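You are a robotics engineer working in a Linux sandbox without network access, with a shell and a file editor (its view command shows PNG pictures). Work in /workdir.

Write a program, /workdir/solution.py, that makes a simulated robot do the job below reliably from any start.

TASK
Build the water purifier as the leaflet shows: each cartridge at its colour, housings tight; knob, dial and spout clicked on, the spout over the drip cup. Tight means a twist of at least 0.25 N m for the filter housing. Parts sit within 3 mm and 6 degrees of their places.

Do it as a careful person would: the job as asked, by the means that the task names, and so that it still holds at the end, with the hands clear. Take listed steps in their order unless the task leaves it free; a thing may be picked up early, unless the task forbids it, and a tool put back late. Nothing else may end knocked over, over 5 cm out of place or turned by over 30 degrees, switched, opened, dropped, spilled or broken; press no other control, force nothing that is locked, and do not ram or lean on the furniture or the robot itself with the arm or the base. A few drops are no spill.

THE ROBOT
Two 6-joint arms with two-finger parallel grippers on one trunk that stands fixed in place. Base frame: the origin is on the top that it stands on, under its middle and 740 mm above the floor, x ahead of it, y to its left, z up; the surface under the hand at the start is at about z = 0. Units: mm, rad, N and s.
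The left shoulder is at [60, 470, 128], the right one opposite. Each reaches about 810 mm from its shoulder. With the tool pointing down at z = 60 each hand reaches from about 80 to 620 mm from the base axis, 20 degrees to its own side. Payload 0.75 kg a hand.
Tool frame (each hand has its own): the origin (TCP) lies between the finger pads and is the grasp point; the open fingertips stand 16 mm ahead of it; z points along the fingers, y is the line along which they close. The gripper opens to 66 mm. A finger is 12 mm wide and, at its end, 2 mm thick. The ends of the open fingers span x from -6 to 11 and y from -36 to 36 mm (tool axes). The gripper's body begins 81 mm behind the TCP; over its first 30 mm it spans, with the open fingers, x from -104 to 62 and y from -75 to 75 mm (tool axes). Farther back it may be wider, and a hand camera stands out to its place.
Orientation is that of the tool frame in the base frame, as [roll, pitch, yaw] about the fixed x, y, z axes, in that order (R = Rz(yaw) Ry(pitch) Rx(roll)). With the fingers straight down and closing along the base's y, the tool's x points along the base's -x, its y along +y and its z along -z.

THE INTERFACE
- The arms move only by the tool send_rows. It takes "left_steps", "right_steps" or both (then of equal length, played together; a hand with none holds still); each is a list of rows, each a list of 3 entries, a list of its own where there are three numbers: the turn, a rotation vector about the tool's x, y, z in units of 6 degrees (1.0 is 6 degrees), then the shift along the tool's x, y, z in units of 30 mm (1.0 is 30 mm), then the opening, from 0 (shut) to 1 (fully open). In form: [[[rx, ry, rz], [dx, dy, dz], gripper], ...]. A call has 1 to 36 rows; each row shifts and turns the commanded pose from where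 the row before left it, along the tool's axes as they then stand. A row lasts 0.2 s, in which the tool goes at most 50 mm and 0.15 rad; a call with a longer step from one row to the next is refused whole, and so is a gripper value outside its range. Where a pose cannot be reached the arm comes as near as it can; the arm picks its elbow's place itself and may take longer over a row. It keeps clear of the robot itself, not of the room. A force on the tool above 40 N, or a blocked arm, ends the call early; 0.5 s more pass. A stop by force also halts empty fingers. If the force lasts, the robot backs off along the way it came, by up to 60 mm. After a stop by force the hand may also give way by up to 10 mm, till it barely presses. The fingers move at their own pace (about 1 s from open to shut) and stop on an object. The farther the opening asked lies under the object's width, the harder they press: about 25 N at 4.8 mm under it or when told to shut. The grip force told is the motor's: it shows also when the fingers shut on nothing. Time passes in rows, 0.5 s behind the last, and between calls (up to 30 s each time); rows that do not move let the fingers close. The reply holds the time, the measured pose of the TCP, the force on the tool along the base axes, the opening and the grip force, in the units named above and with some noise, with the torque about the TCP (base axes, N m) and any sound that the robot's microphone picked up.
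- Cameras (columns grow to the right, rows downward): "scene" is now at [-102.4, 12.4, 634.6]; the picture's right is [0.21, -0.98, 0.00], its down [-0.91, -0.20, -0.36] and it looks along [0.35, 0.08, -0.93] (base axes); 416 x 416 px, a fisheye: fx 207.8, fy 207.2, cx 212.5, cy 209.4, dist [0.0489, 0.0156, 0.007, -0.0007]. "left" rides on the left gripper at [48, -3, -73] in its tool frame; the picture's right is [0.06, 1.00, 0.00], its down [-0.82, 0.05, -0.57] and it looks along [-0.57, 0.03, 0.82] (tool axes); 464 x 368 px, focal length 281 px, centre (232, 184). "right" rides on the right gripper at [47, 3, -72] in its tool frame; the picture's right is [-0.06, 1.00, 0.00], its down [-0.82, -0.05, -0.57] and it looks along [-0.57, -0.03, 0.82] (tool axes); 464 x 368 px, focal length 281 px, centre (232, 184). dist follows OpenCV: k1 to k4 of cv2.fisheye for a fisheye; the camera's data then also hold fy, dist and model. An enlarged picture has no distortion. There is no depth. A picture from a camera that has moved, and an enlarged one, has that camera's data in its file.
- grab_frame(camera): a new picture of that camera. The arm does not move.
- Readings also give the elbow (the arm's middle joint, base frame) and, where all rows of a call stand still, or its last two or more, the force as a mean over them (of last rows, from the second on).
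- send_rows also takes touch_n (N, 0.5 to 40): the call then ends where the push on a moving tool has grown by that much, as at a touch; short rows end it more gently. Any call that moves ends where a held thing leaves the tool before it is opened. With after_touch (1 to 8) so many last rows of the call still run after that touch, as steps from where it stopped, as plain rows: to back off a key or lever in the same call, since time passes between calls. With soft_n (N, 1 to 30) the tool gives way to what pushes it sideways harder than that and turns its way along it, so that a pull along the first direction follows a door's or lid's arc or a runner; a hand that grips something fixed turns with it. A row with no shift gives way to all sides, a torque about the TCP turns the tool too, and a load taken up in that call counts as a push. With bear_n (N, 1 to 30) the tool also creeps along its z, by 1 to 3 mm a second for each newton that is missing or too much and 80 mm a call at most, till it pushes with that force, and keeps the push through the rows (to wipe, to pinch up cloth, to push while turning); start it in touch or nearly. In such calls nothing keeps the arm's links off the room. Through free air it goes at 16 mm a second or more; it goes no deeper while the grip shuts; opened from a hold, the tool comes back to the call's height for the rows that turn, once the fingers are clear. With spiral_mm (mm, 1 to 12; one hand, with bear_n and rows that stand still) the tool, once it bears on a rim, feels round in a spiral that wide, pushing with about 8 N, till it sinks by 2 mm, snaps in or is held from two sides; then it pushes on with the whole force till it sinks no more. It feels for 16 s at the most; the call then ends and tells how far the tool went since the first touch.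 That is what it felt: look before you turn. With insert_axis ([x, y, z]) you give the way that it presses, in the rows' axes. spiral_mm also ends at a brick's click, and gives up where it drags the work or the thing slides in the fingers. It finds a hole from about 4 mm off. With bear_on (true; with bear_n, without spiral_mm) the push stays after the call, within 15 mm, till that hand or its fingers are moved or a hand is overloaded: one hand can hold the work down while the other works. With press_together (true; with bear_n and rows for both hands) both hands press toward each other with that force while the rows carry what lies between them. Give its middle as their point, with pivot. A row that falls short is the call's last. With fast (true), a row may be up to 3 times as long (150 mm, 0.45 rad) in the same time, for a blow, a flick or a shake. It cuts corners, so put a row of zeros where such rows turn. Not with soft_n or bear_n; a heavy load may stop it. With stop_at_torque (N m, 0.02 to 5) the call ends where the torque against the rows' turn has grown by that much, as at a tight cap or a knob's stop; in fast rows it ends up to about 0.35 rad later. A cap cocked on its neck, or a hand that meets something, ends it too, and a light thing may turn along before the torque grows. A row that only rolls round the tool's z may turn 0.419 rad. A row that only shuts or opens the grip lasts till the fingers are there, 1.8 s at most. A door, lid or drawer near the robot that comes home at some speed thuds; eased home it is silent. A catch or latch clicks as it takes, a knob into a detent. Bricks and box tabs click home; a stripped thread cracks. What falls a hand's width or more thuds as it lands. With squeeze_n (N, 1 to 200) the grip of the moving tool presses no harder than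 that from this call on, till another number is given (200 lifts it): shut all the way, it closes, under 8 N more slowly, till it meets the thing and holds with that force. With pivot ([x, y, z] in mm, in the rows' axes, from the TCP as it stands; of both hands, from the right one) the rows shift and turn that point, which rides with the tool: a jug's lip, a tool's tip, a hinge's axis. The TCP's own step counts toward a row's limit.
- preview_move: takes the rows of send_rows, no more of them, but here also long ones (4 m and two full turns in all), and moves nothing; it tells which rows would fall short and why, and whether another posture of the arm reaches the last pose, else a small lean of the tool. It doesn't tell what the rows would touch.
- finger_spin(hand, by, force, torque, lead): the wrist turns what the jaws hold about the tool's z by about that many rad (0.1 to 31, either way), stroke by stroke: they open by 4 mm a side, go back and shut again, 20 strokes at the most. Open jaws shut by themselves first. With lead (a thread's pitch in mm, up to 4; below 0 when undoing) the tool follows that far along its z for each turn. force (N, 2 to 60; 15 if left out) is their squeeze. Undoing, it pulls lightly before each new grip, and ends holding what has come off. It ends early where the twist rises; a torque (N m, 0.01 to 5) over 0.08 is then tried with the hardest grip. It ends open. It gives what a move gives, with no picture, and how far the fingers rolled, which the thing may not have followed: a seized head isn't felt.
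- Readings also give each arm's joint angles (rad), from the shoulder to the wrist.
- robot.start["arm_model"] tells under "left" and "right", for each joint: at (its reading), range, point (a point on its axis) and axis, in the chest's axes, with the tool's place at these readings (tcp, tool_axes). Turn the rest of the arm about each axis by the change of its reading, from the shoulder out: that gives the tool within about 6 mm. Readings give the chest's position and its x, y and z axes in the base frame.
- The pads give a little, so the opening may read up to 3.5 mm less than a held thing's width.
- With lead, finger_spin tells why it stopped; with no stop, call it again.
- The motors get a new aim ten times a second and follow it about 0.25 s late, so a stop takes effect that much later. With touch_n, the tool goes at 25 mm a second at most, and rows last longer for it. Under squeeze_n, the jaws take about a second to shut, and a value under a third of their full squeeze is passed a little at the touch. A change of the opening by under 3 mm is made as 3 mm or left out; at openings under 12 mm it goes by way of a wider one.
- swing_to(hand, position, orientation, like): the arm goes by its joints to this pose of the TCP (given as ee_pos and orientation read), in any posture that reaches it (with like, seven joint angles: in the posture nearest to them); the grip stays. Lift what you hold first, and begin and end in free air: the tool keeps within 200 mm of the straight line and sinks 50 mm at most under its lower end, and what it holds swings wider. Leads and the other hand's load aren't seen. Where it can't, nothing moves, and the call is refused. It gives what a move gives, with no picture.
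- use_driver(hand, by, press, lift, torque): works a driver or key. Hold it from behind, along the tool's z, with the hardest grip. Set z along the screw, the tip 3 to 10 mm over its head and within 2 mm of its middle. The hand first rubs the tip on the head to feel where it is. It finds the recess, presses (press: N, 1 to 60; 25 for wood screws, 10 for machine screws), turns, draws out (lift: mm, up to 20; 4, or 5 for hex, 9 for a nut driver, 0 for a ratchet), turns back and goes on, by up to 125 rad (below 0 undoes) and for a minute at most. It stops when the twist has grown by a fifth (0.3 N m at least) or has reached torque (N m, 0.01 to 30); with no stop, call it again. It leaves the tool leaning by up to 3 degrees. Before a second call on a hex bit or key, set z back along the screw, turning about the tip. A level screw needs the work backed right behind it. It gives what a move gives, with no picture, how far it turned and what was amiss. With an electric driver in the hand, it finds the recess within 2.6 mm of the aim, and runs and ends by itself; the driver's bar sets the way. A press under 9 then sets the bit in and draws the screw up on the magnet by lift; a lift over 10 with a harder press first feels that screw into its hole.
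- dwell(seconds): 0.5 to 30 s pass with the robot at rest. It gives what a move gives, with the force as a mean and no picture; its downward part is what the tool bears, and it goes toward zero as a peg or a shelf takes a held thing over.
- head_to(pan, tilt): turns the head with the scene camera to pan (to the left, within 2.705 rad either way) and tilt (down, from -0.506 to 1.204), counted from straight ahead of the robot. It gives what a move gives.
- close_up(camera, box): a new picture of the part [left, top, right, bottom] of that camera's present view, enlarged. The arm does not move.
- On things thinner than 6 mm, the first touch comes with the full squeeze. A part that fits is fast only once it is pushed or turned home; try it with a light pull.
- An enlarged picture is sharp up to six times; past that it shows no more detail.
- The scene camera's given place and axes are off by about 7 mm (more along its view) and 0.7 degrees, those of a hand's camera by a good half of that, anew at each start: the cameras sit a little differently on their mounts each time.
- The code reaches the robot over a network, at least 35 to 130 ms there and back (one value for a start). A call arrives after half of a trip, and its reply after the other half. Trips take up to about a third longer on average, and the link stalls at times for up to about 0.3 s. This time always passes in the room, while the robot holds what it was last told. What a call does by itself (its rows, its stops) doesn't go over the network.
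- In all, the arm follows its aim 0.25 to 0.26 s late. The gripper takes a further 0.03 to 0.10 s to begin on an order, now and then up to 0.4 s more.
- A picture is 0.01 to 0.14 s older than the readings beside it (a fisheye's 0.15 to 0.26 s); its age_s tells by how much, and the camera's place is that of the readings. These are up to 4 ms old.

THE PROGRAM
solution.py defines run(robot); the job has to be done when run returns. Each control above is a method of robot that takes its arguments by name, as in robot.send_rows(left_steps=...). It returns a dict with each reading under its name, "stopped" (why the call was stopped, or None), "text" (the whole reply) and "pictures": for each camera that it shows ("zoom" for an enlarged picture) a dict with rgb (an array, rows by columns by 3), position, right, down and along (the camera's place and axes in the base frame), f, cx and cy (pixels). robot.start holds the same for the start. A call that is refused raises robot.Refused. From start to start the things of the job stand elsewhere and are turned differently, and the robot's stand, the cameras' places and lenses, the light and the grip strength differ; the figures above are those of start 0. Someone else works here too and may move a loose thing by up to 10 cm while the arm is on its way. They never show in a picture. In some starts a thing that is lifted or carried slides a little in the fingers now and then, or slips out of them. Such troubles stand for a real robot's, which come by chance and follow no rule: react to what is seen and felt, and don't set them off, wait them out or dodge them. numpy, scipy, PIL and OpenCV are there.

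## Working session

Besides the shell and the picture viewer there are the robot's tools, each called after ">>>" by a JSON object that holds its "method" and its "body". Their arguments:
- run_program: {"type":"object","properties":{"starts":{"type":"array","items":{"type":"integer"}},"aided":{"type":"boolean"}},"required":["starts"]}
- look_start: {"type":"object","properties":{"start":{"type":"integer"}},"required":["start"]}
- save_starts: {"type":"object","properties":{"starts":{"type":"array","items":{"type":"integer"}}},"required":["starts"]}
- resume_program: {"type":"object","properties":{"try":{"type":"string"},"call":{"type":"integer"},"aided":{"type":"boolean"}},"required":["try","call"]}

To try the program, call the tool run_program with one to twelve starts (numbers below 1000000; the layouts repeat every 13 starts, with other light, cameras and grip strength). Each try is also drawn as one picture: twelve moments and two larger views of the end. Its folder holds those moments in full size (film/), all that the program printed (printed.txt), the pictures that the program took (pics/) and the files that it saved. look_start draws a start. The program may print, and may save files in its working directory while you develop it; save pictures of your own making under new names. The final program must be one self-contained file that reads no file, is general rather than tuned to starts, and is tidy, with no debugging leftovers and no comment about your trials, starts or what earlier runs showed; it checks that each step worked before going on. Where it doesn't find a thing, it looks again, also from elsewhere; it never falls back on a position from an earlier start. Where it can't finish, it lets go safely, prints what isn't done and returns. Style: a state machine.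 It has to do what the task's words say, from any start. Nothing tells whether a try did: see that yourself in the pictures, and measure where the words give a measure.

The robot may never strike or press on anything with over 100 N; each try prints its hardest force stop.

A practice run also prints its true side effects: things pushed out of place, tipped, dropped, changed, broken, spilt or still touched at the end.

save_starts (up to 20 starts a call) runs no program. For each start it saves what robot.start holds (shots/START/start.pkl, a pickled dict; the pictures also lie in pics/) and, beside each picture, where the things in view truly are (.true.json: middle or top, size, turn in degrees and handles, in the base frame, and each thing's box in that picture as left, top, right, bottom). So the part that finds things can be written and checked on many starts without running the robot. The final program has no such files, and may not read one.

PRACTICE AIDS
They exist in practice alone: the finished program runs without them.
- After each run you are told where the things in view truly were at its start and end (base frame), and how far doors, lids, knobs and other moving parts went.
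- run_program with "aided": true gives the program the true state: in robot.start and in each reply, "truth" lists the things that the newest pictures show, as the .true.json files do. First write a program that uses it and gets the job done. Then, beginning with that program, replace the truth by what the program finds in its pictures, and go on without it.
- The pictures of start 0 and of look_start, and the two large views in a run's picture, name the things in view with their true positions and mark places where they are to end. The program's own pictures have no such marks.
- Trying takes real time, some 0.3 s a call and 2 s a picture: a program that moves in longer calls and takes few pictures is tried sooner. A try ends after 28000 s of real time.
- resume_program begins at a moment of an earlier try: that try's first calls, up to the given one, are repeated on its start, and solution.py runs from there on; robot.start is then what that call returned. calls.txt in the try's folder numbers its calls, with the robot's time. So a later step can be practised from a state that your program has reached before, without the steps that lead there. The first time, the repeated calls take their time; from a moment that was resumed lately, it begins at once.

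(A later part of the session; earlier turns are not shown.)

```bash
cd /workdir/dev; cat src/20_shapes.py
```

```text
# ------------------------------------------------------------------ shapes
# A shape tells the edges that an eye sees of it, as rows of
# (x, y, z, direction along the edge, direction out of the edge's dark side, weight, kind).

ANY_EDGE, DARK_INSIDE, DARK_LINE = 0, 1, 2


def edge_rows(points, along, out=0.0, weight=1.0, kind=ANY_EDGE):
    rows = np.zeros((len(points), 11))
    rows[:, :3], rows[:, 3:6], rows[:, 6:9], rows[:, 9], rows[:, 10] = points, along, out, weight, kind
    return rows


def line_edge(start, end, pitch, **looks):
    along = np.subtract(end, start)
    count = max(2, int(np.linalg.norm(along) / pitch))
    share = (np.arange(count)[:, None] + 0.5) / count
    return edge_rows(np.add(start, share * along), unit(along), **looks)


def sides(half):
    """Of a rectangle's sides: the outward and the lengthwise direction, the distance and the half length."""
    return [(sign * out, along, reach, length) for sign in (-1, 1)
            for out, along, reach, length in ((X_AXIS, Y_AXIS, *half), (Y_AXIS, X_AXIS, *half[::-1]))]


class Lathe:
    """A turned shape. Its profile (radius, height, how plainly that corner shows) runs
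    outward along the bottom, up the outside and inward over the top. Its colour is
    sampled on a cylinder within it (radius, lowest and highest point)."""
    round = True

    def __init__(self, profile, kind=ANY_EDGE, pitch=2.5, within=(0, 0, 0)):
        self.profile = np.array(profile, float)
        self.kind, self.pitch = kind, pitch
        corners = self.profile[:, :2]
        self.radius, self.height = corners.max(0)
        self.centre, self.size = UP * self.height / 2, np.hypot(2 * self.radius, self.height)
        run = np.roll(corners, -1, 0) - corners
        self.normals = unit(np.stack([run[:, 1], -run[:, 0]], 1))
        self.solids = self.blinds = [cylinder(self.radius, 0, self.height)]
        bore = corners[:, 0].min()
        if bore > self.height / 2:
            wall = carry(pose_of(place=self.centre), turn(2, np.arange(13) * 30 * DEG)[..., 0] * (bore + self.radius) / 2)
            self.blinds = [rod(a, b, np.hypot(self.radius - bore, self.height) / 2.4) for a, b in zip(wall, wall[1:])]
        angles = np.arange(34) * 2.4
        self.samples = np.c_[within[0] * np.cos(angles), within[0] * np.sin(angles), np.linspace(*within[1:], 34)]
        section = np.zeros((int(self.height * 8) + 16, int(self.radius * 8) + 16), np.uint8)
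        cv2.fillPoly(section, [np.round(corners * 8 + (0, 8)).astype(np.int32)], 1)
        self.section = cv2.erode(section, np.ones((5, 5), np.uint8))

    def hidden(self, points, eye):
        steps = np.geomspace(0.7, 2 * self.radius + self.height, 28)[:, None, None]
        p = points + steps * unit(eye - points)
        row = np.clip(p[..., 2] * 8 + 8.5, 0, self.section.shape[0] - 1).astype(int)
        column = np.clip(np.hypot(p[..., 0], p[..., 1]) * 8 + 0.5, 0, self.section.shape[1] - 1).astype(int)
        return self.section[row, column].any(0)

    def edges(self, eye):
        rows = []
        away, bearing = np.hypot(eye[0], eye[1]), np.arctan2(eye[1], eye[0])
        for i, (r, z, plain) in enumerate(self.profile):
            before, after = self.normals[i - 1], self.normals[i]
            if r > 0 and plain >= 0:
                a = np.linspace(0, 2 * np.pi, max(12, int(2 * np.pi * r / self.pitch)), endpoint=False)
                out = np.stack([np.cos(a), np.sin(a), 0 * a], 1)
                sight = np.stack([out @ eye - r, np.full(len(a), eye[2] - z)], 1)
                faces = (sight @ before > 0).astype(int) + (sight @ after > 0)
                convex = before[0] * after[1] - before[1] * after[0] > 0
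                outline = (faces == 1) & convex
                weight = np.where(outline, 1.0, plain * (faces == 2))
                outer = outline & (r >= self.radius - 2)
                circle = edge_rows(r * out + z * UP, np.cross(UP, out), out, weight, self.kind * outer)
                rows.append(circle[weight > 0])
            r2, z2 = self.profile[(i + 1) % len(self.profile), :2]
            if after[0] > 0.9 and z2 - z > self.pitch:
                reach = (r - after[1] * (eye[2] - z) / after[0]) / max(away, 1e-6)
                for side in (-1, 1) if abs(reach) < 1 else ():
                    a = bearing + side * np.arccos(reach)
                    out = np.array([np.cos(a), np.sin(a), 0])
                    rows.append(line_edge(r * out + z * UP, r2 * out + z2 * UP, self.pitch, out=out,
                                          kind=self.kind * (r >= self.radius - 2)))
        rows = np.concatenate(rows)
        return rows[~self.hidden(rows[:, :3], eye)]


class ClearLathe(Lathe):
    """A clear turned shape on an opaque nut. The edges of the nut and of the hollow show through it."""

    def __init__(self, profile, hollow, nut, within):
        super().__init__(profile, within=within)
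        self.hollow, self.nut = hollow, nut
        self.solids, self.blinds = self.solids + nut.solids, nut.blinds
        self.radius = nut.radius

    def edges(self, eye):
        nut, rows = self.nut.edges(eye), super().edges(eye)
        if np.linalg.norm(eye) < 500:  # from farther off the wall's two edges run into one
            nut[:, 9] *= 0.6
            rows = np.concatenate([rows, self.hollow.edges(eye)])
        return np.concatenate([rows[~self.nut.hidden(rows[:, :3], eye)], nut])


DECK = 26.0
HEAD = Lathe([(0, 0, 0), (22.6, 0, 0), (23.5, 14.7, 0), (7.3, 14.7, 0), (7.3, 27.8, 0.2), (5.3, 30, 0.3), (0, 30, 0)],
             DARK_INSIDE)
POST = Lathe([(0, 0, 0), (9, 0, 0), (9, 2, 0), (4, 2, 0), (4, 11.8, 0.2), (0, 11.8, 0)], DARK_INSIDE, 1.5)
STUB = Lathe([(0, 0, 0), (8.7, 0, 0), (8.7, 10.3, 0.2), (6, 10.3, 0), (6, 25, 0.2), (0, 25, 0)], DARK_INSIDE, 1.5)
SEAT = Lathe([(27.7, 0, -1), (30, 0, -1), (30, 5, 0.3), (28, 5, 0.3)], pitch=5)


class PurifierBase:
    """The base: x runs along it toward the spout, y toward the heads, and z = 0 is the table."""
    round = False
    half = (162.0, 75.0)
    heads = [np.array([x, 35.0, DECK]) for x in (-115.0, -31.0, 53.0)]
    labels = [np.array([x, -8.0, DECK]) for x in (-115.0, -31.0, 53.0)]
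    dial_post = np.array([-115.0, -43.0, DECK])
    knob_post = np.array([49.0, -43.0, DECK])
    stub = np.array([127.0, 35.0, DECK])
    seat = np.array([122.0, -34.0, DECK])

    def __init__(self):
        self.features = [(HEAD, at) for at in self.heads] + [
            (POST, self.dial_post), (POST, self.knob_post), (STUB, self.stub), (SEAT, self.seat)]
        self.bosses = [cylinder(23.4, DECK, DECK + 15, at[:2]) for at in self.heads]
        self.bosses += [cylinder(7.3, DECK, DECK + 30, at[:2]) for at in self.heads]
        self.bosses += [cylinder(8, DECK, DECK + 25, self.stub[:2])]
        self.bosses += [cylinder(4.5, DECK, DECK + 12, at[:2]) for at in (self.dial_post, self.knob_post)]
        self.solids = [box((-162, -75, 0), (162, 75, DECK)), cylinder(30, 0, DECK + 5, self.seat[:2])] + self.bosses

    def edges(self, eye):
        rows = []
        for i, middle in enumerate(self.labels):
            half, kind = ((32.3, 7.35), DARK_LINE) if i == 0 else ((32.8, 7.85), DARK_INSIDE)
            for out, along, reach, length in sides(half):
                at = middle + out * reach
                rows.append(line_edge(at - along * (length - 1.5), at + along * (length - 1.5), 2.5,
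                                      out=out, kind=kind))
        for out, along, reach, length in sides((160.7, 74.4)):
            if eye @ out < reach - 5:
                at = out * reach + UP * (DECK - 1.8)
                rows.append(line_edge(at - along * (length - 10), at + along * (length - 10), 7,
                                      out=-out, weight=0.3, kind=DARK_INSIDE))
        rows = np.concatenate(rows)
        for boss in self.bosses:
            rows = rows[~boss.hides(rows[:, :3], eye, 1.0)]
        rows = [rows]
        for shape, at in self.features:
            rows.append(shape.edges(eye - at))
            rows[-1][:, :3] += at
        return np.concatenate(rows)


class Slab:
    """A square-edged block that lies on z = 0."""
    round = False

    def __init__(self, half_length, half_width, height, pitch=2.5):
        self.half, self.height, self.pitch = (half_length, half_width), height, pitch
        self.solids = [box((-half_length, -half_width, 0), (half_length, half_width, height))]
        self.centre, self.radius = UP * height / 2, half_width
        self.samples = grid(np.linspace(4 - half_length, half_length - 4, 9),
                            np.linspace(4 - half_width, half_width - 4, 4), [height])

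    def edges(self, eye):
        rows = []
        for out, along, reach, length in sides(self.half):
            ends = [out * reach + sign * along * length for sign in (-1, 1)]
            facing = eye @ out > reach
            rows.append(line_edge(*(ends + UP * self.height), self.pitch, weight=0.5 if facing else 1.0))
            if facing:
                rows.append(line_edge(*ends, self.pitch, weight=0.5))
        return np.concatenate(rows)


class SwanNeck:
    """The spout: a socket about z, and a tube that rises from it, arches along x and points down again."""
    round = False

    def __init__(self, socket, tube, top, reach, bends, mouth):
        self.socket, self.tube, self.reach = socket, tube, reach
        self.radius, self.height = reach / 2 + socket.radius, top + tube
        self.centre, self.size = np.array([reach / 2, 0, top / 2]), np.hypot(2 * self.radius, self.height)
        arc = np.linspace(0, np.pi / 2, 9)
        corner = np.stack([1 - np.cos(arc), 0 * arc, np.sin(arc) - 1], 1)
        line = np.vstack([(0, 0, socket.height), corner * bends[0] + (0, 0, top),
                          corner[::-1] * (-bends[1], 0, bends[1]) + (reach, 0, top), (reach, 0, mouth)])
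        run = np.r_[0, np.cumsum(np.linalg.norm(np.diff(line, axis=0), axis=1))]
        self.middle = np.stack([np.interp(np.linspace(0, run[-1], 90), run, c) for c in line.T], 1)
        self.samples = np.vstack([socket.samples[::4], self.middle[::3]])
        self.solids = self.blinds = socket.solids + [
            rod(line[a], line[b], tube + 1) for a, b in ((0, 1), (1, 5), (5, 9), (9, 10), (10, 14), (14, 18), (18, 19))]

    def edges(self, eye):
        along = unit(np.gradient(self.middle, axis=0))
        out = np.cross(along, unit(eye - self.middle))
        plain = np.linalg.norm(out, axis=1) > 0.3
        rows = [edge_rows(self.middle + side * self.tube * unit(out), along)[plain] for side in (-1, 1)]
        rows = np.concatenate(rows + [self.socket.edges(eye)])
        sight = unit(eye - rows[:, :3])[:, None]
        gap = self.middle - rows[:, None, :3]
        ahead = (gap * sight).sum(-1)
        behind_tube = (ahead > 2) & ((gap ** 2).sum(-1) - ahead ** 2 < (self.tube - 0.6) ** 2)
        return rows[~behind_tube.any(1)]


class About:
    """A shape whose frame is shifted to another of its points."""
    round = False

    def __init__(self, shape, point):
        self.shape, self.point = shape, point

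    def edges(self, eye):
        rows = self.shape.edges(eye + self.point)
        rows[:, :3] -= self.point
        return rows


class Fingers:
    """Both fingers at an opening, in the tool's frame."""
    round = False
    tip_near, tip_far = np.array([8.4, 0.25, 16.0]), np.array([-2.05, 0.2, 16.0])
    outer_near, inner_far = np.array([13.4, 12.5, -10.0]), np.array([-15.2, 3.9, -20.0])

    def __init__(self, opening):
        self.opening = opening

    def corners(self, points, side):
        return (np.array(points, float) + Y_AXIS * self.opening / 2) * (1, side, 1)

    def edges(self, eye):
        rows = []
        for side in (-1, 1):
            a, b, c, d = self.corners([self.outer_near, self.tip_near, self.tip_far, self.inner_far], side)
            inward = -side * Y_AXIS
            rows += [line_edge(a, b + 0.1 * (a - b), 1.0, out=X_AXIS, kind=DARK_INSIDE),
                     line_edge(b + 0.1 * (c - b), c + 0.1 * (b - c), 0.7, out=inward, kind=DARK_INSIDE),
                     line_edge(c + 0.05 * (d - c), d, 1.3, out=inward, kind=DARK_INSIDE)]
        return np.concatenate(rows)

    def hulls(self):
        root = [(24, 2, -42), (24, 23, -42), (-24, 2, -42), (-24, 23, -42), (26, 3, -52), (26, 24, -52),
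                (-26, 3, -52), (-26, 24, -52)]
        tip = [self.tip_near, self.tip_far, self.tip_near + 1.5 * Y_AXIS, self.outer_near, self.inner_far]
        carrier = [(27 * np.cos(a), y, 27 * np.sin(a) - 50) for a in np.arange(-1, 5) * 35 * DEG for y in (11, 50)]
        slide = grid((-22, 22), (3, 52), (-52, -78))
        return [self.corners(points, side) for points in (root + tip, carrier, slide) for side in (-1, 1)]


RING = Lathe([(24.8, 0, 0), (28.7, 0, 0), (29.5, 0.8, 0), (29.5, 4.2, 0), (28.7, 5, 0), (24.8, 5, 0), (24, 4.2, 0),
              (24, 0.8, 0)], DARK_INSIDE, within=(26.8, 2.5, 2.5))
CARTRIDGE = Lathe([(7.6, 0, 0.5), (19.3, 0, 0), (19.9, 1, 0), (19.8, 94.7, 0.7), (7.6, 94.7, 1)], within=(15, 4, 91))
NUT = Lathe([(23.9, 0, 0.5), (29.3, 0, 0.5), (29.3, 14, 0.5), (23.9, 14, 1)])
HOLLOW = Lathe([(0, 14, -1), (23.7, 14, -1), (23.7, 105.6, 0.7), (21.4, 108, 0), (0, 108, -1)])
HOUSING = ClearLathe([(0, 14, -1), (27, 14, -1), (27, 107, 0), (26.2, 110, 0), (24, 112.2, 0), (21, 113, 0),
                      (0, 113, -1)], HOLLOW, NUT, within=(20, 35, 104))
DIAL = Lathe([(0, 0, 0), (19.7, 0, 0), (19.7, 12.4, 0.3), (18.5, 14, 0.3), (0, 14, 0)], pitch=2, within=(16, 4, 12))
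KNOB = Lathe([(0, 0, 0), (14.6, 0, 0), (14.6, 18.3, 0.3), (13.5, 20, 0.3), (0, 20, 0)], pitch=1.7, within=(11, 4, 17))
CUP = Lathe([(0, 0, 0), (26, 0, 0), (27, 1, 0), (27, 22, 1), (24.1, 22, 1), (24.1, 17, 0.3), (20.9, 17, 0.5),
             (20.9, 5, 0.3), (0, 5, 0)], within=(21, 3, 14))
GRILLE = Lathe([(0, 0, 0), (22, 0, 0), (23.5, 1.5, 0), (23.5, 9, 0.7), (0, 9, 0)], within=(20.5, 7, 9))
COLLAR = Lathe([(9.5, 0, 0), (18, 0, 0), (18, 8, 0.5), (16, 10, 0.5), (9.5, 10, 1)], pitch=1.7, within=(13.5, 8, 10))
SOCKET = Lathe([(0, 0, 0), (11, 0, 0), (11, 29, 0.5), (10.4, 30.2, 0.5), (5, 30.2, -1), (0, 30.2, 0)], pitch=2,
               within=(7, 4, 27))
SPOUT = SwanNeck(SOCKET, tube=4.85, top=120.0, reach=68.0, bends=(37.0, 21.0), mouth=74.0)
RING_BOARD = Slab(125, 30.5, 7, pitch=5)
PEG_BLOCK = Slab(32, 28, 10)
SPOUT_ON_PEG = pose_of(turn(1, 3.5 * DEG), (-12.5, 0, 12))
SPOUT_LOOSE = pose_of(turn(1, 5 * DEG), (-1.5, 0, -0.8))  # how it sags when it is let go on its stub
PEG_TOP = 37.0
RIBS = 14.0  # the height at which the rings lie on their board
RING_BOARD.solids.append(box((-125, -16, 0), (125, 16, RIBS - 1)))
BASE = PurifierBase()


# ------------------------------------------------------------------- parts

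@dataclass(frozen=True)
class Hold:
    """A way to take a part."""
    height: float      # over its foot, where the pads meet its axis
    past: float = 0.0  # how far the fingertips reach beyond that point
    cost: float = 0.0
    sides: int = 1     # from how many sides, evenly spread
    out: float = 0.0   # how far that point lies off the axis, which makes for a poor push


@dataclass(frozen=True, eq=False)
class Kind:
    """A kind of part: how it is held and how it goes on."""
    shape: object
    width: float  # between the fingers
    holds: tuple
    rest: float   # height of its foot over the deck when it is home
    entry: float  # how far above that it first meets what it goes on
    drop: float = 0.0  # how far over its rest it is let go
    wall: float = 0.0  # radius at which it is taken by its wall
    straddle: float = 0.0  # the opening with which the fingertips come to push it home
    clicks: bool = False
    long: bool = False  # whether the hand that holds it sees too little of it


SEAL = Kind(RING, 5.5, (Hold(1.2),), rest=0, entry=16, drop=14, wall=27, straddle=52)
FILTER = Kind(CARTRIDGE, 40, (Hold(80, 8), Hold(60, 8, 0.3)), rest=16, entry=14)
BOWL = Kind(HOUSING, 54, (Hold(95, 8), Hold(65, 8, 0.3)), rest=5, entry=106, drop=10, long=True)
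MONTH_DIAL = Kind(DIAL, 39.5, (Hold(3),), rest=3, entry=9, straddle=20, clicks=True)
FLOW_KNOB = Kind(KNOB, 29.5, (Hold(6),), rest=3, entry=9, straddle=13, clicks=True)
DRIP_CUP = Kind(CUP, 54, (Hold(9),), rest=0, entry=5)
DRIP_GRILLE = Kind(GRILLE, 47, (Hold(4.5),), rest=16, entry=6, drop=2, straddle=36)
SPOUT_COLLAR = Kind(COLLAR, 36, (Hold(2),), rest=0, entry=25)
SWAN_NECK = Kind(SPOUT, 10, (Hold(88, 13, 0, 2), Hold(52, 11, 0.4, 24), Hold(52, 5, 0.8, 24),
                             Hold(120, 13, 0.2, 2, out=38)), rest=10.3, entry=15, clicks=True, long=True)

# Colours, as the ranges of lightness and of blueness against the table.
WHITE = (0.33, 2.0), (-0.25, 0.12)
PALE = (0.1, 2.0), (-0.2, 0.1)
GREY = (-0.9, -0.1), (-0.08, 0.12)
BLACK = (-4.0, -0.55), (-0.8, 0.25)
BLUE = (-0.8, 0.5), (0.6, 3.0)
CLEAR = (-0.45, 0.25), (0.05, 0.45)
ORANGE = (-0.8, 0.5), (-4.0, -1.25)
WOOD = (-0.9, 0.3), (-1.25, -0.45)
CHROME = (-1.5, 2.0), (-0.45, -0.025)
MIRROR = (-1.5, 2.0), (-0.45, 0.1)  # chrome over the white base


@dataclass(eq=False)
class Part:
    name: str
    kind: Kind
    colour: tuple
    seat: np.ndarray         # where it belongs, in the frame of the purifier's base
    pose: np.ndarray = None  # where it is, if that is known
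    home: bool = False       # whether it is on its seat
    done: bool = False       # whether it is also fast there
    losses: tuple = ()       # the poses from which it has gone missing since it was last lifted
    leads: tuple = ()        # the poses at which it has been made out since it went missing
    tried: tuple = ()        # the tool's poses at the grasps that have failed since it was last lifted
    turned: float = 0.0      # how far it has been screwed on
    tries: int = 0

    @property
    def solids(self):
        return [solid.placed(self.pose) for solid in self.kind.shape.solids]

    def is_like(self, other):
        return (self.kind, self.colour) == (other.kind, other.colour)

    def lose(self, pose):
        self.losses, self.pose, self.home = (*self.losses, pose), None, False

    def swap(self, twin):
        """Lets a part just like this one take its role."""
        self.pose, twin.pose = twin.pose, self.pose
        self.losses, twin.losses = twin.losses, self.losses
        self.leads, twin.leads = twin.leads, self.leads
        self.tried, twin.tried = twin.tried, self.tried


def leaflet_steps():
    """The parts in the leaflet's order."""
    steps = [(f"sealing ring {i + 1}", SEAL, BLACK, at) for i, at in enumerate(BASE.heads)]
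    steps += [(f"{name} cartridge", FILTER, colour, at)
              for name, colour, at in zip(("sediment", "carbon", "membrane"), (WHITE, BLACK, BLUE), BASE.heads)]
    steps += [(f"filter housing {i + 1}", BOWL, CLEAR, BASE.heads[i]) for i in (1, 0, 2)]
    steps += [("month dial", MONTH_DIAL, ORANGE, BASE.dial_post), ("flow knob", FLOW_KNOB, BLUE, BASE.knob_post),
              ("drip cup", DRIP_CUP, GREY, BASE.seat), ("drip grille", DRIP_GRILLE, PALE, BASE.seat),
              ("spout collar", SPOUT_COLLAR, CHROME, BASE.stub), ("spout", SWAN_NECK, CHROME, BASE.stub)]
    return [Part(name, kind, colour, pose_of(turn(2, -92 * DEG), at + UP * kind.rest))
            for name, kind, colour, at in steps]
```

```bash
cd /workdir/dev; cat src/65_scan.py; cat off.py
```

```text
# ---------------------------------------------------------- finding things

# The scores that are needed to believe that a part lies in some way.
USUAL, ON_STUB, FALLEN, LEANING = 0.42, 0.5, 0.55, 0.6


def tones(view):
    """Per pixel: how much lighter and how much bluer it is than the bare table around it."""
    small = np.log(cv2.resize(view.rgb, None, fx=1 / 8, fy=1 / 8, interpolation=cv2.INTER_AREA).clip(4))
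    shown = cv2.resize(view.free, small.shape[1::-1], interpolation=cv2.INTER_AREA)[..., None]
    table = np.median(small[shown[..., 0] > 0.9], axis=0)
    for reach, width in ((30, 0.2), (16, 0.1), (9, 0.06), (6, 0.05)):
        off = small - table
        unlike = (off ** 2 + 8 * (off - off.mean(2, keepdims=True)) ** 2).mean(2, keepdims=True)
        weight = shown * np.exp(-unlike / width ** 2)
        table = table + blurred(weight * off, reach) / (blurred(weight, reach)[..., None] + 0.01)
    tone = np.log(blurred(view.rgb, 1.0).clip(4)) - cv2.resize(table, view.rgb.shape[1::-1])
    return np.dstack([tone.mean(2), tone[..., 2] - tone[..., 0]]).astype(np.float32)


def turned(pose, step, limit=360):
    return pose_of(turn(2, np.arange(0, limit, step) * DEG)) @ pose


def postures(shape):
    """The ways in which a shape rests on a level top over the origin: as it is laid out, and after a fall."""
    def resting(axes, height):
        return pose_of(axes, UP * height - axes @ shape.centre)

    if shape is SPOUT:
        return [], [turned(resting(turn(1, 3 * DEG) @ turn(0, side * np.pi / 2) @ turn(1, -np.pi / 2), 7.5), 6)
                    for side in (-1, 1)]
    upright, inverted = (resting(turn(0, angle), shape.height / 2)[None] for angle in (0, np.pi))
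    lying = turned(resting(turn(1, np.pi / 2), shape.radius - 1), 7.5, 180 if shape is CARTRIDGE else 360)
    return {RING: ([upright], []), CARTRIDGE: ([upright], [lying]), HOUSING: ([lying, upright], [inverted])}.get(
        shape, ([upright], [inverted, lying]))


def tumbles(shape):
    """A round shape with its axis in all directions, a little over the origin."""
    count = int(shape.size ** 2 / 11)
    slopes = np.arccos(np.linspace(0.99, {RING: 0.3, CARTRIDGE: 0}.get(shape, -0.9), count))
    axes = turn(2, np.arange(count) * 2.4) @ turn(1, slopes)
    return pose_of(axes, UP * 15 - axes @ shape.centre)


class Scan:
    """A picture of the table in which the things of the job are looked for."""
    spots = grid(np.arange(20, 700, 2.5), np.arange(-620, 621, 2.5))

    def __init__(self, view, bench):
        self.view, self.bench = view, bench
        self.tones = tones(view)
        self.places = np.c_[self.spots, bench.floor(self.spots)]
        self.telling = np.ones_like(view.free)  # how much a pixel's colour tells of a loose thing
        for label in BASE.labels[1:]:
            corners = view.project(carry(bench.base, label + grid((-34, 34), (-9, 9), [0])))[0]
            cv2.fillConvexPoly(self.telling, cv2.convexHull(corners.clip(-2e4, 2e4).astype(np.int32)), 0.45)
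        self.telling *= view.free

    def coloured(self, colour, known=()):
        """The pixels of a colour, but for those that the known parts account for."""
        low, high = zip(*colour)
        mask = (cv2.inRange(self.tones, low, high) > 0) * self.telling
        for part in known:
            shape = part.kind.shape
            for pixel, depth in zip(*self.view.project(carry(part.pose, shape.samples))):
                radius = int(shape.size / 13 * self.view.f / max(depth, 50) + 0.5)
                cv2.circle(mask, pixel.clip(-2e4, 2e4).astype(int).tolist(), radius, 0, -1)
        return mask

    def seen(self, points, solids):
        """Which of the points the picture shows."""
        seen = self.view.shows(points)
        for solid in solids:
            seen &= ~solid.hides(points, self.view.eye, 0.0)
        return seen

    def judge(self, shape, mask, pose, others, tilt=0.004):
        """Fits a shape near a pose. Returns how well it matches (at most 1) and the fit."""
        fit = fit_shape([self.view], shape, pose, [tilt, tilt, 0.08, 5, 5, 0.5], 4, others)
        samples = carry(fit.pose, shape.samples)
        seen = self.seen(samples, others)
        if not seen.any() or clearance(samples, others) < -4:
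            return 0.0, fit
        share = look_up(mask, self.view.project(samples[seen])[0]).mean()
        return fit.found * min(share / 0.75, 1) * min(fit.visible / 0.7, 1) ** 0.5, fit

    def search(self, shape, mask, ways, others, places, free=False):
        """Matches of a shape in one of the given ways at one of the places. If it is free, it
        may be nearer or farther, and lean on whatever is there."""
        near = blurred(mask, 0.7 * shape.radius * self.view.f / self.view.eye[2])
        centres = places + UP * carry(ways[0], shape.centre)[2]
        keep = look_up(near, self.view.project(centres)[0]) > 0.06
        if places is self.places:
            keep[keep] = clearance(centres[keep, None], others) > 0
        poses = []
        for way, some in product(ways, np.array_split(places[keep], keep.sum() // 5000 + 1)):
            pixels = self.view.project(some[:, None] + carry(way, shape.samples[::2]))[0]
            poses.append(shifted(way, some[look_up(mask, pixels).mean(1) > 0.4 + 0.15 * free]).astype(np.float32))
        guesses = best_poses(self.view, shape, np.concatenate(poses), 1.5 if len(ways) == 1 else 2.0, 12 + 12 * free, 6)
        if free:
            guesses = [self.rested(shape, pose, others) for pose in guesses]
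        return [self.judge(shape, mask, pose, others, 0.08 if free else 0.004) for pose in guesses]

    def rested(self, shape, pose, others):
        """The pose moved along the line of sight till the shape meets something."""
        poses = shifted(pose, span(75, 1.5)[:, None] * unit(carry(pose, shape.centre) - self.view.eye))
        points = spread_over(poses, surface_points(shape, 24))
        return poses[np.argmax(np.minimum(clearance(points, others), points[..., 2].min(-1)) < -0.5)]

    def find_leaflet(self):
        """The leaflet as a leaning card and the stand behind it, by its lower edge."""
        bright = cv2.morphologyEx(self.coloured(PALE), cv2.MORPH_OPEN, np.ones((3, 3))).astype(np.uint8)
        outline = self.view.project(carry(self.bench.base, grid((-166, 166), (-79, 79), (0, DECK))))[0]
        cv2.fillConvexPoly(bright, cv2.convexHull(outline.astype(np.int32)), 0)
        _, labels, stats, _ = cv2.connectedComponentsWithStats(bright)
        card = labels == 1 + np.argmax((stats[1:, cv2.CC_STAT_TOP] < 8) * stats[1:, cv2.CC_STAT_AREA])
        columns = np.flatnonzero(card.any(0))
        rays = self.view.rays(np.c_[columns, len(card) - card[::-1, columns].argmax(0)])
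        edge = self.view.eye - rays * self.view.eye[2] / rays[:, 2:]
        slope = theilslopes(edge[:, 0], edge[:, 1])[0]
        offset = np.median(edge[:, 0] - slope * edge[:, 1])
        edge = edge[np.abs(edge[:, 0] - slope * edge[:, 1] - offset) < 6, 1]
        middle, half = (edge.min() + edge.max()) / 2, np.ptp(edge) / 2 + 5
        foot = pose_of(turn(2, -np.arctan(slope)), (offset + slope * middle, middle, 0))
        return [box((0, -half, -5), (150, half, 320)).placed(foot @ pose_of(turn(1, 30 * DEG)))]

    def find_base(self):
        """Follows the base if it has been shifted."""
        bench = self.bench
        for steps in (np.zeros((1, 6)), grid([0], [0], span(0.5, 0.025), span(120, 4), span(120, 4), [0])):
            for pose in best_poses(self.view, BASE, nudged(bench.base, steps), 2.5, 3, 10):
                on_it = [solid.placed(pose @ inverse(bench.base))
                         for part in bench.parts if part.home for solid in part.solids]
                fit = fit_shape([self.view], BASE, pose, [0.002, 0.002, 0.03, 6, 6, 0.5], 6, on_it)
                if fit.visible < 0.04 and len(steps) == 1:
                    return
                if fit.found > 0.55 and fit.visible > 0.04:
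                    say('head base %.2f %.2f' % (fit.found, fit.visible), step_between(bench.base, fit.pose) * (150, 150, 150, 1, 1, 1))  #dev
                    if np.linalg.norm(step_between(bench.base, fit.pose) * (150, 150, 150, 1, 1, 1)) > 2.5:
                        bench.move_base(level(fit.pose))
                    return
        raise Trouble("the base is not to be seen")

    def find_stand(self, shape):
        """Finds the rings' board or the spout's block, unless it is still where it was."""
        stands = self.bench.stands
        known = stands.pop(shape, None)
        others = self.bench.solids(*(part for part in self.bench.parts if not part.home))
        wood = self.coloured(WOOD)
        if known is None or self.judge(shape, wood, known, others)[0] < 0.25:
            places = self.places[::3] * (1, 1, 0)
            matches = self.search(shape, wood, turned(np.eye(4), 4, 180), others, places)
            score, fit = max(matches, key=lambda match: match[0], default=(0.0, None))
            known = fit.pose if score > 0.25 else known
        if known is not None:
            stands[shape] = known
        self.places = np.c_[self.spots, self.bench.floor(self.spots)]

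    def still_there(self, part):
        """Whether a part lies where it is thought to, or may lie hidden there."""
        others = self.bench.solids(part)
        score, fit = self.judge(part.kind.shape, self.coloured(part.colour), part.pose, others)
        hidden = self.seen(carry(part.pose, part.kind.shape.samples), others).mean() < 0.5
        return hidden or score > 0.35 and np.linalg.norm(step_between(part.pose, fit.pose)[3:]) < 8

    def chances(self, part):
        """How a part may lie, the usual ways first: the score that is needed, the ways and the places."""
        shape, stands = part.kind.shape, self.bench.stands
        usual, fallen = postures(shape)
        yield from ((USUAL, ways, self.places) for ways in usual)
        if shape is SPOUT and PEG_BLOCK in stands:
            around = stands[PEG_BLOCK][:3, 3] + grid(span(24, 2), span(24, 2), [0])
            yield USUAL, turned(pose_of(SPOUT_ON_PEG[:3, :3], UP * SPOUT_ON_PEG[2, 3]), 5), around
        if part.losses:
            seats = np.array([carry(self.bench.base, twin.seat[:3, 3]) for twin in self.bench.twins(part)])
            if shape is SPOUT:
                yield ON_STUB, np.vstack([turned(np.eye(4), 4), turned(shifted(SPOUT_LOOSE, 3 * UP), 4)]), seats
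            else:
                yield USUAL, np.eye(4)[None], seats + UP * part.kind.drop * (shape is HOUSING)
        if part.losses or part.pose is None:
            yield from ((FALLEN, ways, self.places) for ways in fallen)
        if part.losses and shape.round:
            yield LEANING, tumbles(shape), self.places[np.linalg.norm(self.spots - part.losses[0][:2, 3], axis=1) < 120]

    def find_part(self, part):
        """Looks for a part all over the picture. Poses that have been followed up in vain count less."""
        shape, others, best = part.kind.shape, self.bench.solids(part), -np.inf
        known = [other for other in self.bench.parts if part.losses and other.pose is not None and other.is_like(part)]
        for needed, ways, places in self.chances(part):
            mask = self.coloured(MIRROR if needed == ON_STUB else part.colour, known)
            for score, fit in self.search(shape, mask, ways, others, places, needed == LEANING):
                missed = sum(np.linalg.norm((fit.pose - pose)[:3, 2:] * (25, 1)) < 10 for pose in part.leads)
                merit = score - 0.8 * needed - 0.15 * missed
                score > 0.3 and say('   search', part.name, needed, '%.2f' % score, fit.pose[:3, 3], fit.pose[:3, 2], '%.2f %.2f' % (fit.found, fit.visible))  #dev
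                if score > needed and merit > best:
                    best, part.pose = merit, fit.pose
        if part.losses and part.pose is not None:
            part.leads += (part.pose,)

    def find_loose_things(self):
        """Checks the stands and the loose parts that are known, and looks for the others, the tall ones first."""
        for shape in (RING_BOARD, PEG_BLOCK):
            self.find_stand(shape)
        loose = [part for part in self.bench.parts if not part.home]
        for part in loose:
            if part.pose is not None and not self.bench.entry(part, part.pose) and not self.still_there(part):
                part.pose = None
        for part in sorted(loose, key=lambda part: (part.kind is not FILTER, -part.kind.shape.size)):
            if part.pose is None:
                self.find_part(part)


"""offline replay of saved states and views: from off import *"""
import glob,os,sys,pickle
os.makedirs('/tmp/offw',exist_ok=True); os.chdir('/tmp/offw')
exec(''.join(open(f).read() for f in sorted(glob.glob('/workdir/dev/src/*.py')))+open('/workdir/dev/t_spy.py').read())
LOG=sys.stdout
class _R:
    start={}; Refused=RuntimeError
def state(path):
    return load_state(_R(),path)[0]
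def saved_view(path):
    png,f,c,pose,free,truth=pickle.load(open(path,'rb')); rgb=cv2.imdecode(png,1)
    SPY[0].truth=truth
    for t in truth or []:
        if 'base' in t['name']: SPY[0].known['base']=t
    return View(rgb,f,c,pose,np.unpackbits(free)[:rgb.shape[0]*rgb.shape[1]].reshape(rgb.shape[:2]).astype(np.float32))
def after(spath,tag):
    d,n=os.path.dirname(spath),int(os.path.basename(spath)[1:5])
    return [f for f in sorted(glob.glob(d+'/w*_%s.pkl'%tag)) if int(os.path.basename(f)[1:5])>n][0]
def quiet():
    globals().update(say=lambda *a:0,show=lambda *a:0)
```

```bash
cd /workdir/runs; for k in 3001 3003 3005 3008 3012; do echo "== $k"; awk '/PLAN spout /&&!/collar/{p=1} p' 047_start$k/log.txt | grep -v 'search\|^left\|^right\|^head\|seek\|^screw\|^twist\|bearing\|^-- ' | cut -c1-170 | head -40; done
```

```text
== 3001
PLAN spout right merit 2.11 seat leans 3 0 from [ 296.68 -230.09   12.24] truth [2.4 1.  0.  3.  4. ]
support False 0.98 0.57 [1.26 0.67 0.6 ]
sight spout found 0.68/0.70 vis 0.71 [-0.66 -0.11  0.47 -0.66 -0.7  -0.07] truth [2.5 1.  0.  3.7 4. ]
grasp err 0.7 opening 9.6 force 28.9 shift [-1.42 -1.35 -0.52]
base found 0.83 vis 0.18 [-0.04 -0.04 -0.09  1.33  0.78  0.91] sd [0.25 0.21 0.51]
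base found 0.60 vis 0.18 [-0.    0.08  0.09 -2.14  2.27 -0.83] sd [0.33 0.64 0.41]
grip 0.58/0.63 vis 0.58 [ 0.37 -0.81  0.87 -4.45 -0.93 -0.67] opening 9.6 truth [ 4.5  0.4 -1.3  0.9  0. ] before [ 0.1  1.9 -1.5  0.3  0. ]
centred 1.4 [ 0.02 -0.15 20.39]
down to 8 [ 1.6   3.12 14.89] [-1.3, -0.5, 3.4]
down to 8 [ 1.89  3.29 14.8 ] [0.4, 0.6, 4.5]
centred 0.3 [-0.22 -0.14 18.75]
down to 8 [1.44 0.53 9.06] [0.8, -0.1, -0.7]
down to 4 [ 0.55 -0.43  4.35] [-3.6, -4.6, -2.4]
   ! 406 None ['heard: snap']
press 26 [-0.5  -2.6  -9.37] [-2.8, -2.8, -5.5] ['snap']
sight spout found 0.81/0.85 vis 0.70 [-0.26  0.03  0.47 -1.02 -1.39 -0.05] truth [2.9 0.8 0.6 0.3 0. ]
TRUTH spout [127.   3.] z[36.0, 161.0] tilt 0 yaw -1 base [357.0, -3.0, 28.0] -100.0
== 3003
PLAN spout right merit 1.04 (array([141.83,  54.67]), np.float64(64.62683737196518)) leans 12 14 from [ 346.32 -151.88   11.89] truth [-1.7 -0.6 -0.6  3.5  4. ]
support False 1.00 0.37 [-0.1   1.96  0.07]
sight spout found 0.78/0.79 vis 0.59 [ 0.41  0.16 -1.92 -0.62 -0.89  0.1 ] truth [-2.1  0.5 -0.3  3.3  4. ]
grasp err 0.6 opening 9.6 force 27.4 shift [ 0.08  1.42 -0.09]
base found 0.89 vis 0.15 [-0.16  0.09  0.08 -0.36 -0.03  0.06] sd [0.26 0.26 0.56]
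base found 0.73 vis 0.59 [-0.   -0.08 -0.03  0.21 -0.94  0.24] sd [0.25 0.62 0.49]
grip 0.58/0.60 vis 0.56 [-0.55  0.98  1.32 -1.77  0.65 -0.62] opening 9.6 truth [0.9 2.6 1.5 1.4 1. ] before [1.6 1.4 0.4 0.2 1. ]
centred 0.5 [ 0.24 -0.15 15.6 ]
down to 5 [0.03 0.03 4.57] [0.6, 1.8, -1.8]
down to 2 [0.14 0.43 1.8 ] [2.7, 10.9, 2.4]
sight spout found 0.70/0.70 vis 0.61 [-0.25 -0.61  1.26 -0.    0.89 -0.2 ] truth [ 0.3  0.7 -0.2  5.2  5. ]
TRUTH spout [128.   0.] z[32.0, 164.0] tilt 5 yaw 0 base [273.0, 33.0, 28.0] 156.0
PLAN spout left merit 1.31 seat leans 48 43 from [140.83  54.18  38.37] truth [ 0.3  0.7 -0.2  5.2  5. ]
support True 0.94 0.10 [-1.02 -0.18  1.11]
sight spout found 0.65/0.68 vis 0.91 [-0.12 -0.21  0.43 -1.36 -0.88 -0.09] truth [-1.3 -1.2  1.2  5.1  5. ]
grasp err 0.6 opening 9.2 force 26.9 shift [ 0.64 -1.63  2.06]
swivel 1 room 0.20 gap 25.8 step 0.01
swivel 1 room 0.20 gap 25.8 step 0.01
base found 0.74 vis 0.40 [ 0.18 -0.04 -0.13  7.08  1.16  1.3 ] sd [0.13 0.4  0.26]
grip 0.66/0.73 vis 0.27 [ 0.69 -1.35  0.67  0.88 -0.18  3.23] opening 9.2 truth [-1.5 -4.9  1.4  1.6  1. ] before [-0.9 -2.5  2.2  0.2  1. ]
swivel 0 room 0.23 gap 24.9 step 0.00
   ! 535 None ['heard: snap']
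press 26 [-0.72 -2.39 -1.69] [-0.8, -1.6, -3.4] ['snap']
sight spout found 0.80/0.83 vis 0.83 [-0.11  0.26 -1.11  0.04  1.59 -0.16] truth [-1.2 -0.9 -0.5  0.3  0. ]
TRUTH spout [126.   5.] z[36.0, 161.0] tilt 0 yaw -2 base [273.0, 33.0, 28.0] 156.0
== 3005
PLAN spout right merit 2.11 seat leans 3 0 from [ 246.24 -223.4    12.14] truth [ 3.  -0.5 -0.2  3.2  4. ]
support False 0.96 0.59 [0.2  0.87 0.71]
sight spout found 0.60/0.63 vis 0.74 [ 0.21 -0.05 -2.64 -0.62 -0.97 -0.03] truth [2.3 0.1 0.2 3.5 4. ]
grasp err 1.1 opening 9.8 force 30.4 shift [-0.08  0.37 -0.2 ]
base found 0.88 vis 0.19 [ 0.01 -0.07 -0.1   0.39  0.4   1.2 ] sd [0.25 0.2  0.5 ]
base found 0.69 vis 0.21 [ 0.01  0.07  0.14 -0.95  1.07 -0.09] sd [0.29 0.5  0.49]
grip 0.62/0.65 vis 0.60 [-0.4  -0.52  1.63 -0.87 -0.82 -0.46] opening 9.8 truth [ 2.1  1.5 -0.6  0.4  0. ] before [ 1.1  1.5 -0.8  0.3  0. ]
centred 0.9 [ 0.23 -0.19 18.18]
down to 8 [ 1.8   4.36 14.35] [1.9, 3.5, 8.6]
centred 1.0 [ 0.4   0.32 17.44]
down to 8 [ 1.11 -0.09  7.73] [0.5, -0.5, -0.8]
down to 4 [ 1.49 -0.2   4.08] [-0.5, -0.5, -1.7]
   ! 354 None ['heard: snap']
press 26 [-1.71 -1.9  -8.57] [-1.8, -1.3, -2.5] ['snap']
sight spout found 0.62/0.65 vis 0.75 [-0.62  0.04  1.72  0.82 -0.11  0.01] truth [3.8 3.2 1.  0.6 0. ]
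TRUTH spout [129.   3.] z[36.0, 161.0] tilt 0 yaw 4 base [301.0, -6.0, 28.0] -94.0
== 3008
PLAN spout right merit 2.12 seat leans 3 0 from [ 358.13 -273.33   12.43] truth [ 1.7  0.  -0.   3.4  4. ]
support False 0.98 0.60 [-0.36  0.58  0.94]
sight spout found 0.64/0.68 vis 0.75 [-0.46 -0.13  1.03  0.83 -0.21 -0.11] truth [ 2.3 -0.1  0.4  3.7  4. ]
grasp err 0.7 opening 9.6 force 32.6 shift [-1.75 -1.63 -0.65]
base found 0.84 vis 0.18 [-0.03 -0.05 -0.05  0.01 -0.33  1.  ] sd [0.26 0.19 0.49]
base found 0.64 vis 0.17 [-0.04  0.06  0.13  0.43  1.06 -0.41] sd [0.37 0.65 0.4 ]
grip 0.59/0.64 vis 0.64 [ 0.85 -5.12  1.32 -2.24 -1.81  0.79] opening 9.6 truth [ 2.6 -1.6 -1.   5.   4. ] before [-0.4  0.5  2.5  0.4  4. ]
centred 0.9 [ 0.33  0.14 18.16]
down to 8 [ 0.55  0.84 14.53] [3.1, 2.1, 8.4]
centred 0.2 [-0.02 -0.01 18.31]
down to 8 [ 1.47 -0.91 12.43] [1.9, 1.4, 5.1]
down to 8 [ 1.01 -1.59  8.44] [-2.3, -2.7, -2.7]
down to 4 [ 0.65 -1.82  4.07] [-1.4, -0.8, -2.2]
   ! 303 None ['heard: snap']
press 26 [-1.4  -2.81 -6.25] [-7.1, -4.8, -5.6] ['snap']
sight spout found 0.82/0.85 vis 0.65 [-0.64  0.11  2.89 -1.86 -0.29  0.09] truth [ 0.9 -1.   0.8  0.7  0. ]
TRUTH spout [127.   3.] z[36.0, 161.0] tilt 0 yaw 0 base [401.0, -55.0, 28.0] -103.0
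== 3012
PLAN spout right merit 1.27 seat leans 28 24 from [ 267.85 -194.13   11.8 ] truth [-0.3  1.7 -0.8  3.7  4. ]
support False 1.00 0.23 [-0.07  0.37  0.44]
sight spout found 0.72/0.75 vis 0.79 [-1.1   0.06 -1.23 -0.72  0.17 -0.33] truth [-0.6  1.9 -0.6  3.9  4. ]
grasp err 0.6 opening 9.7 force 33.2 shift [0.02 0.19 0.11]
base found 1.00 vis 0.03 [ 0.01 -0.01  0.08  0.05 -1.56 -0.29] sd [0.45 0.5  0.66]
base found 0.73 vis 0.24 [-0.06  0.05 -0.05 -0.31 -0.48  0.47] sd [0.45 0.41 0.51]
grip 0.49/0.55 vis 0.43 [ 0.06  1.26  1.25  0.65 -0.61 -1.38] opening 9.7 truth [ 0.3 -0.9 -0.7  2.   0. ] before [ 0.5  0.5 -2.5  0.6  0. ]
centred 0.6 [-0.04 -0.   19.55]
down to 8 [0.81 1.55 6.56] [2.2, 3.2, -1.6]
down to 4 [0.03 0.53 1.38] [-2.3, -1.8, -2.4]
   ! 355 None ['heard: snap']
press 26 [-0.81 -3.77 -6.33] [-3.0, -2.2, -4.6] ['snap']
sight spout found 0.74/0.75 vis 0.74 [ 0.1  -0.03  0.33 -0.33  0.7  -0.6 ] truth [ 0.4 -0.4 -1.1  0.1  0. ]
TRUTH spout [125.   3.] z[36.0, 161.0] tilt 0 yaw -2 base [327.0, -36.0, 28.0] 3.0
```

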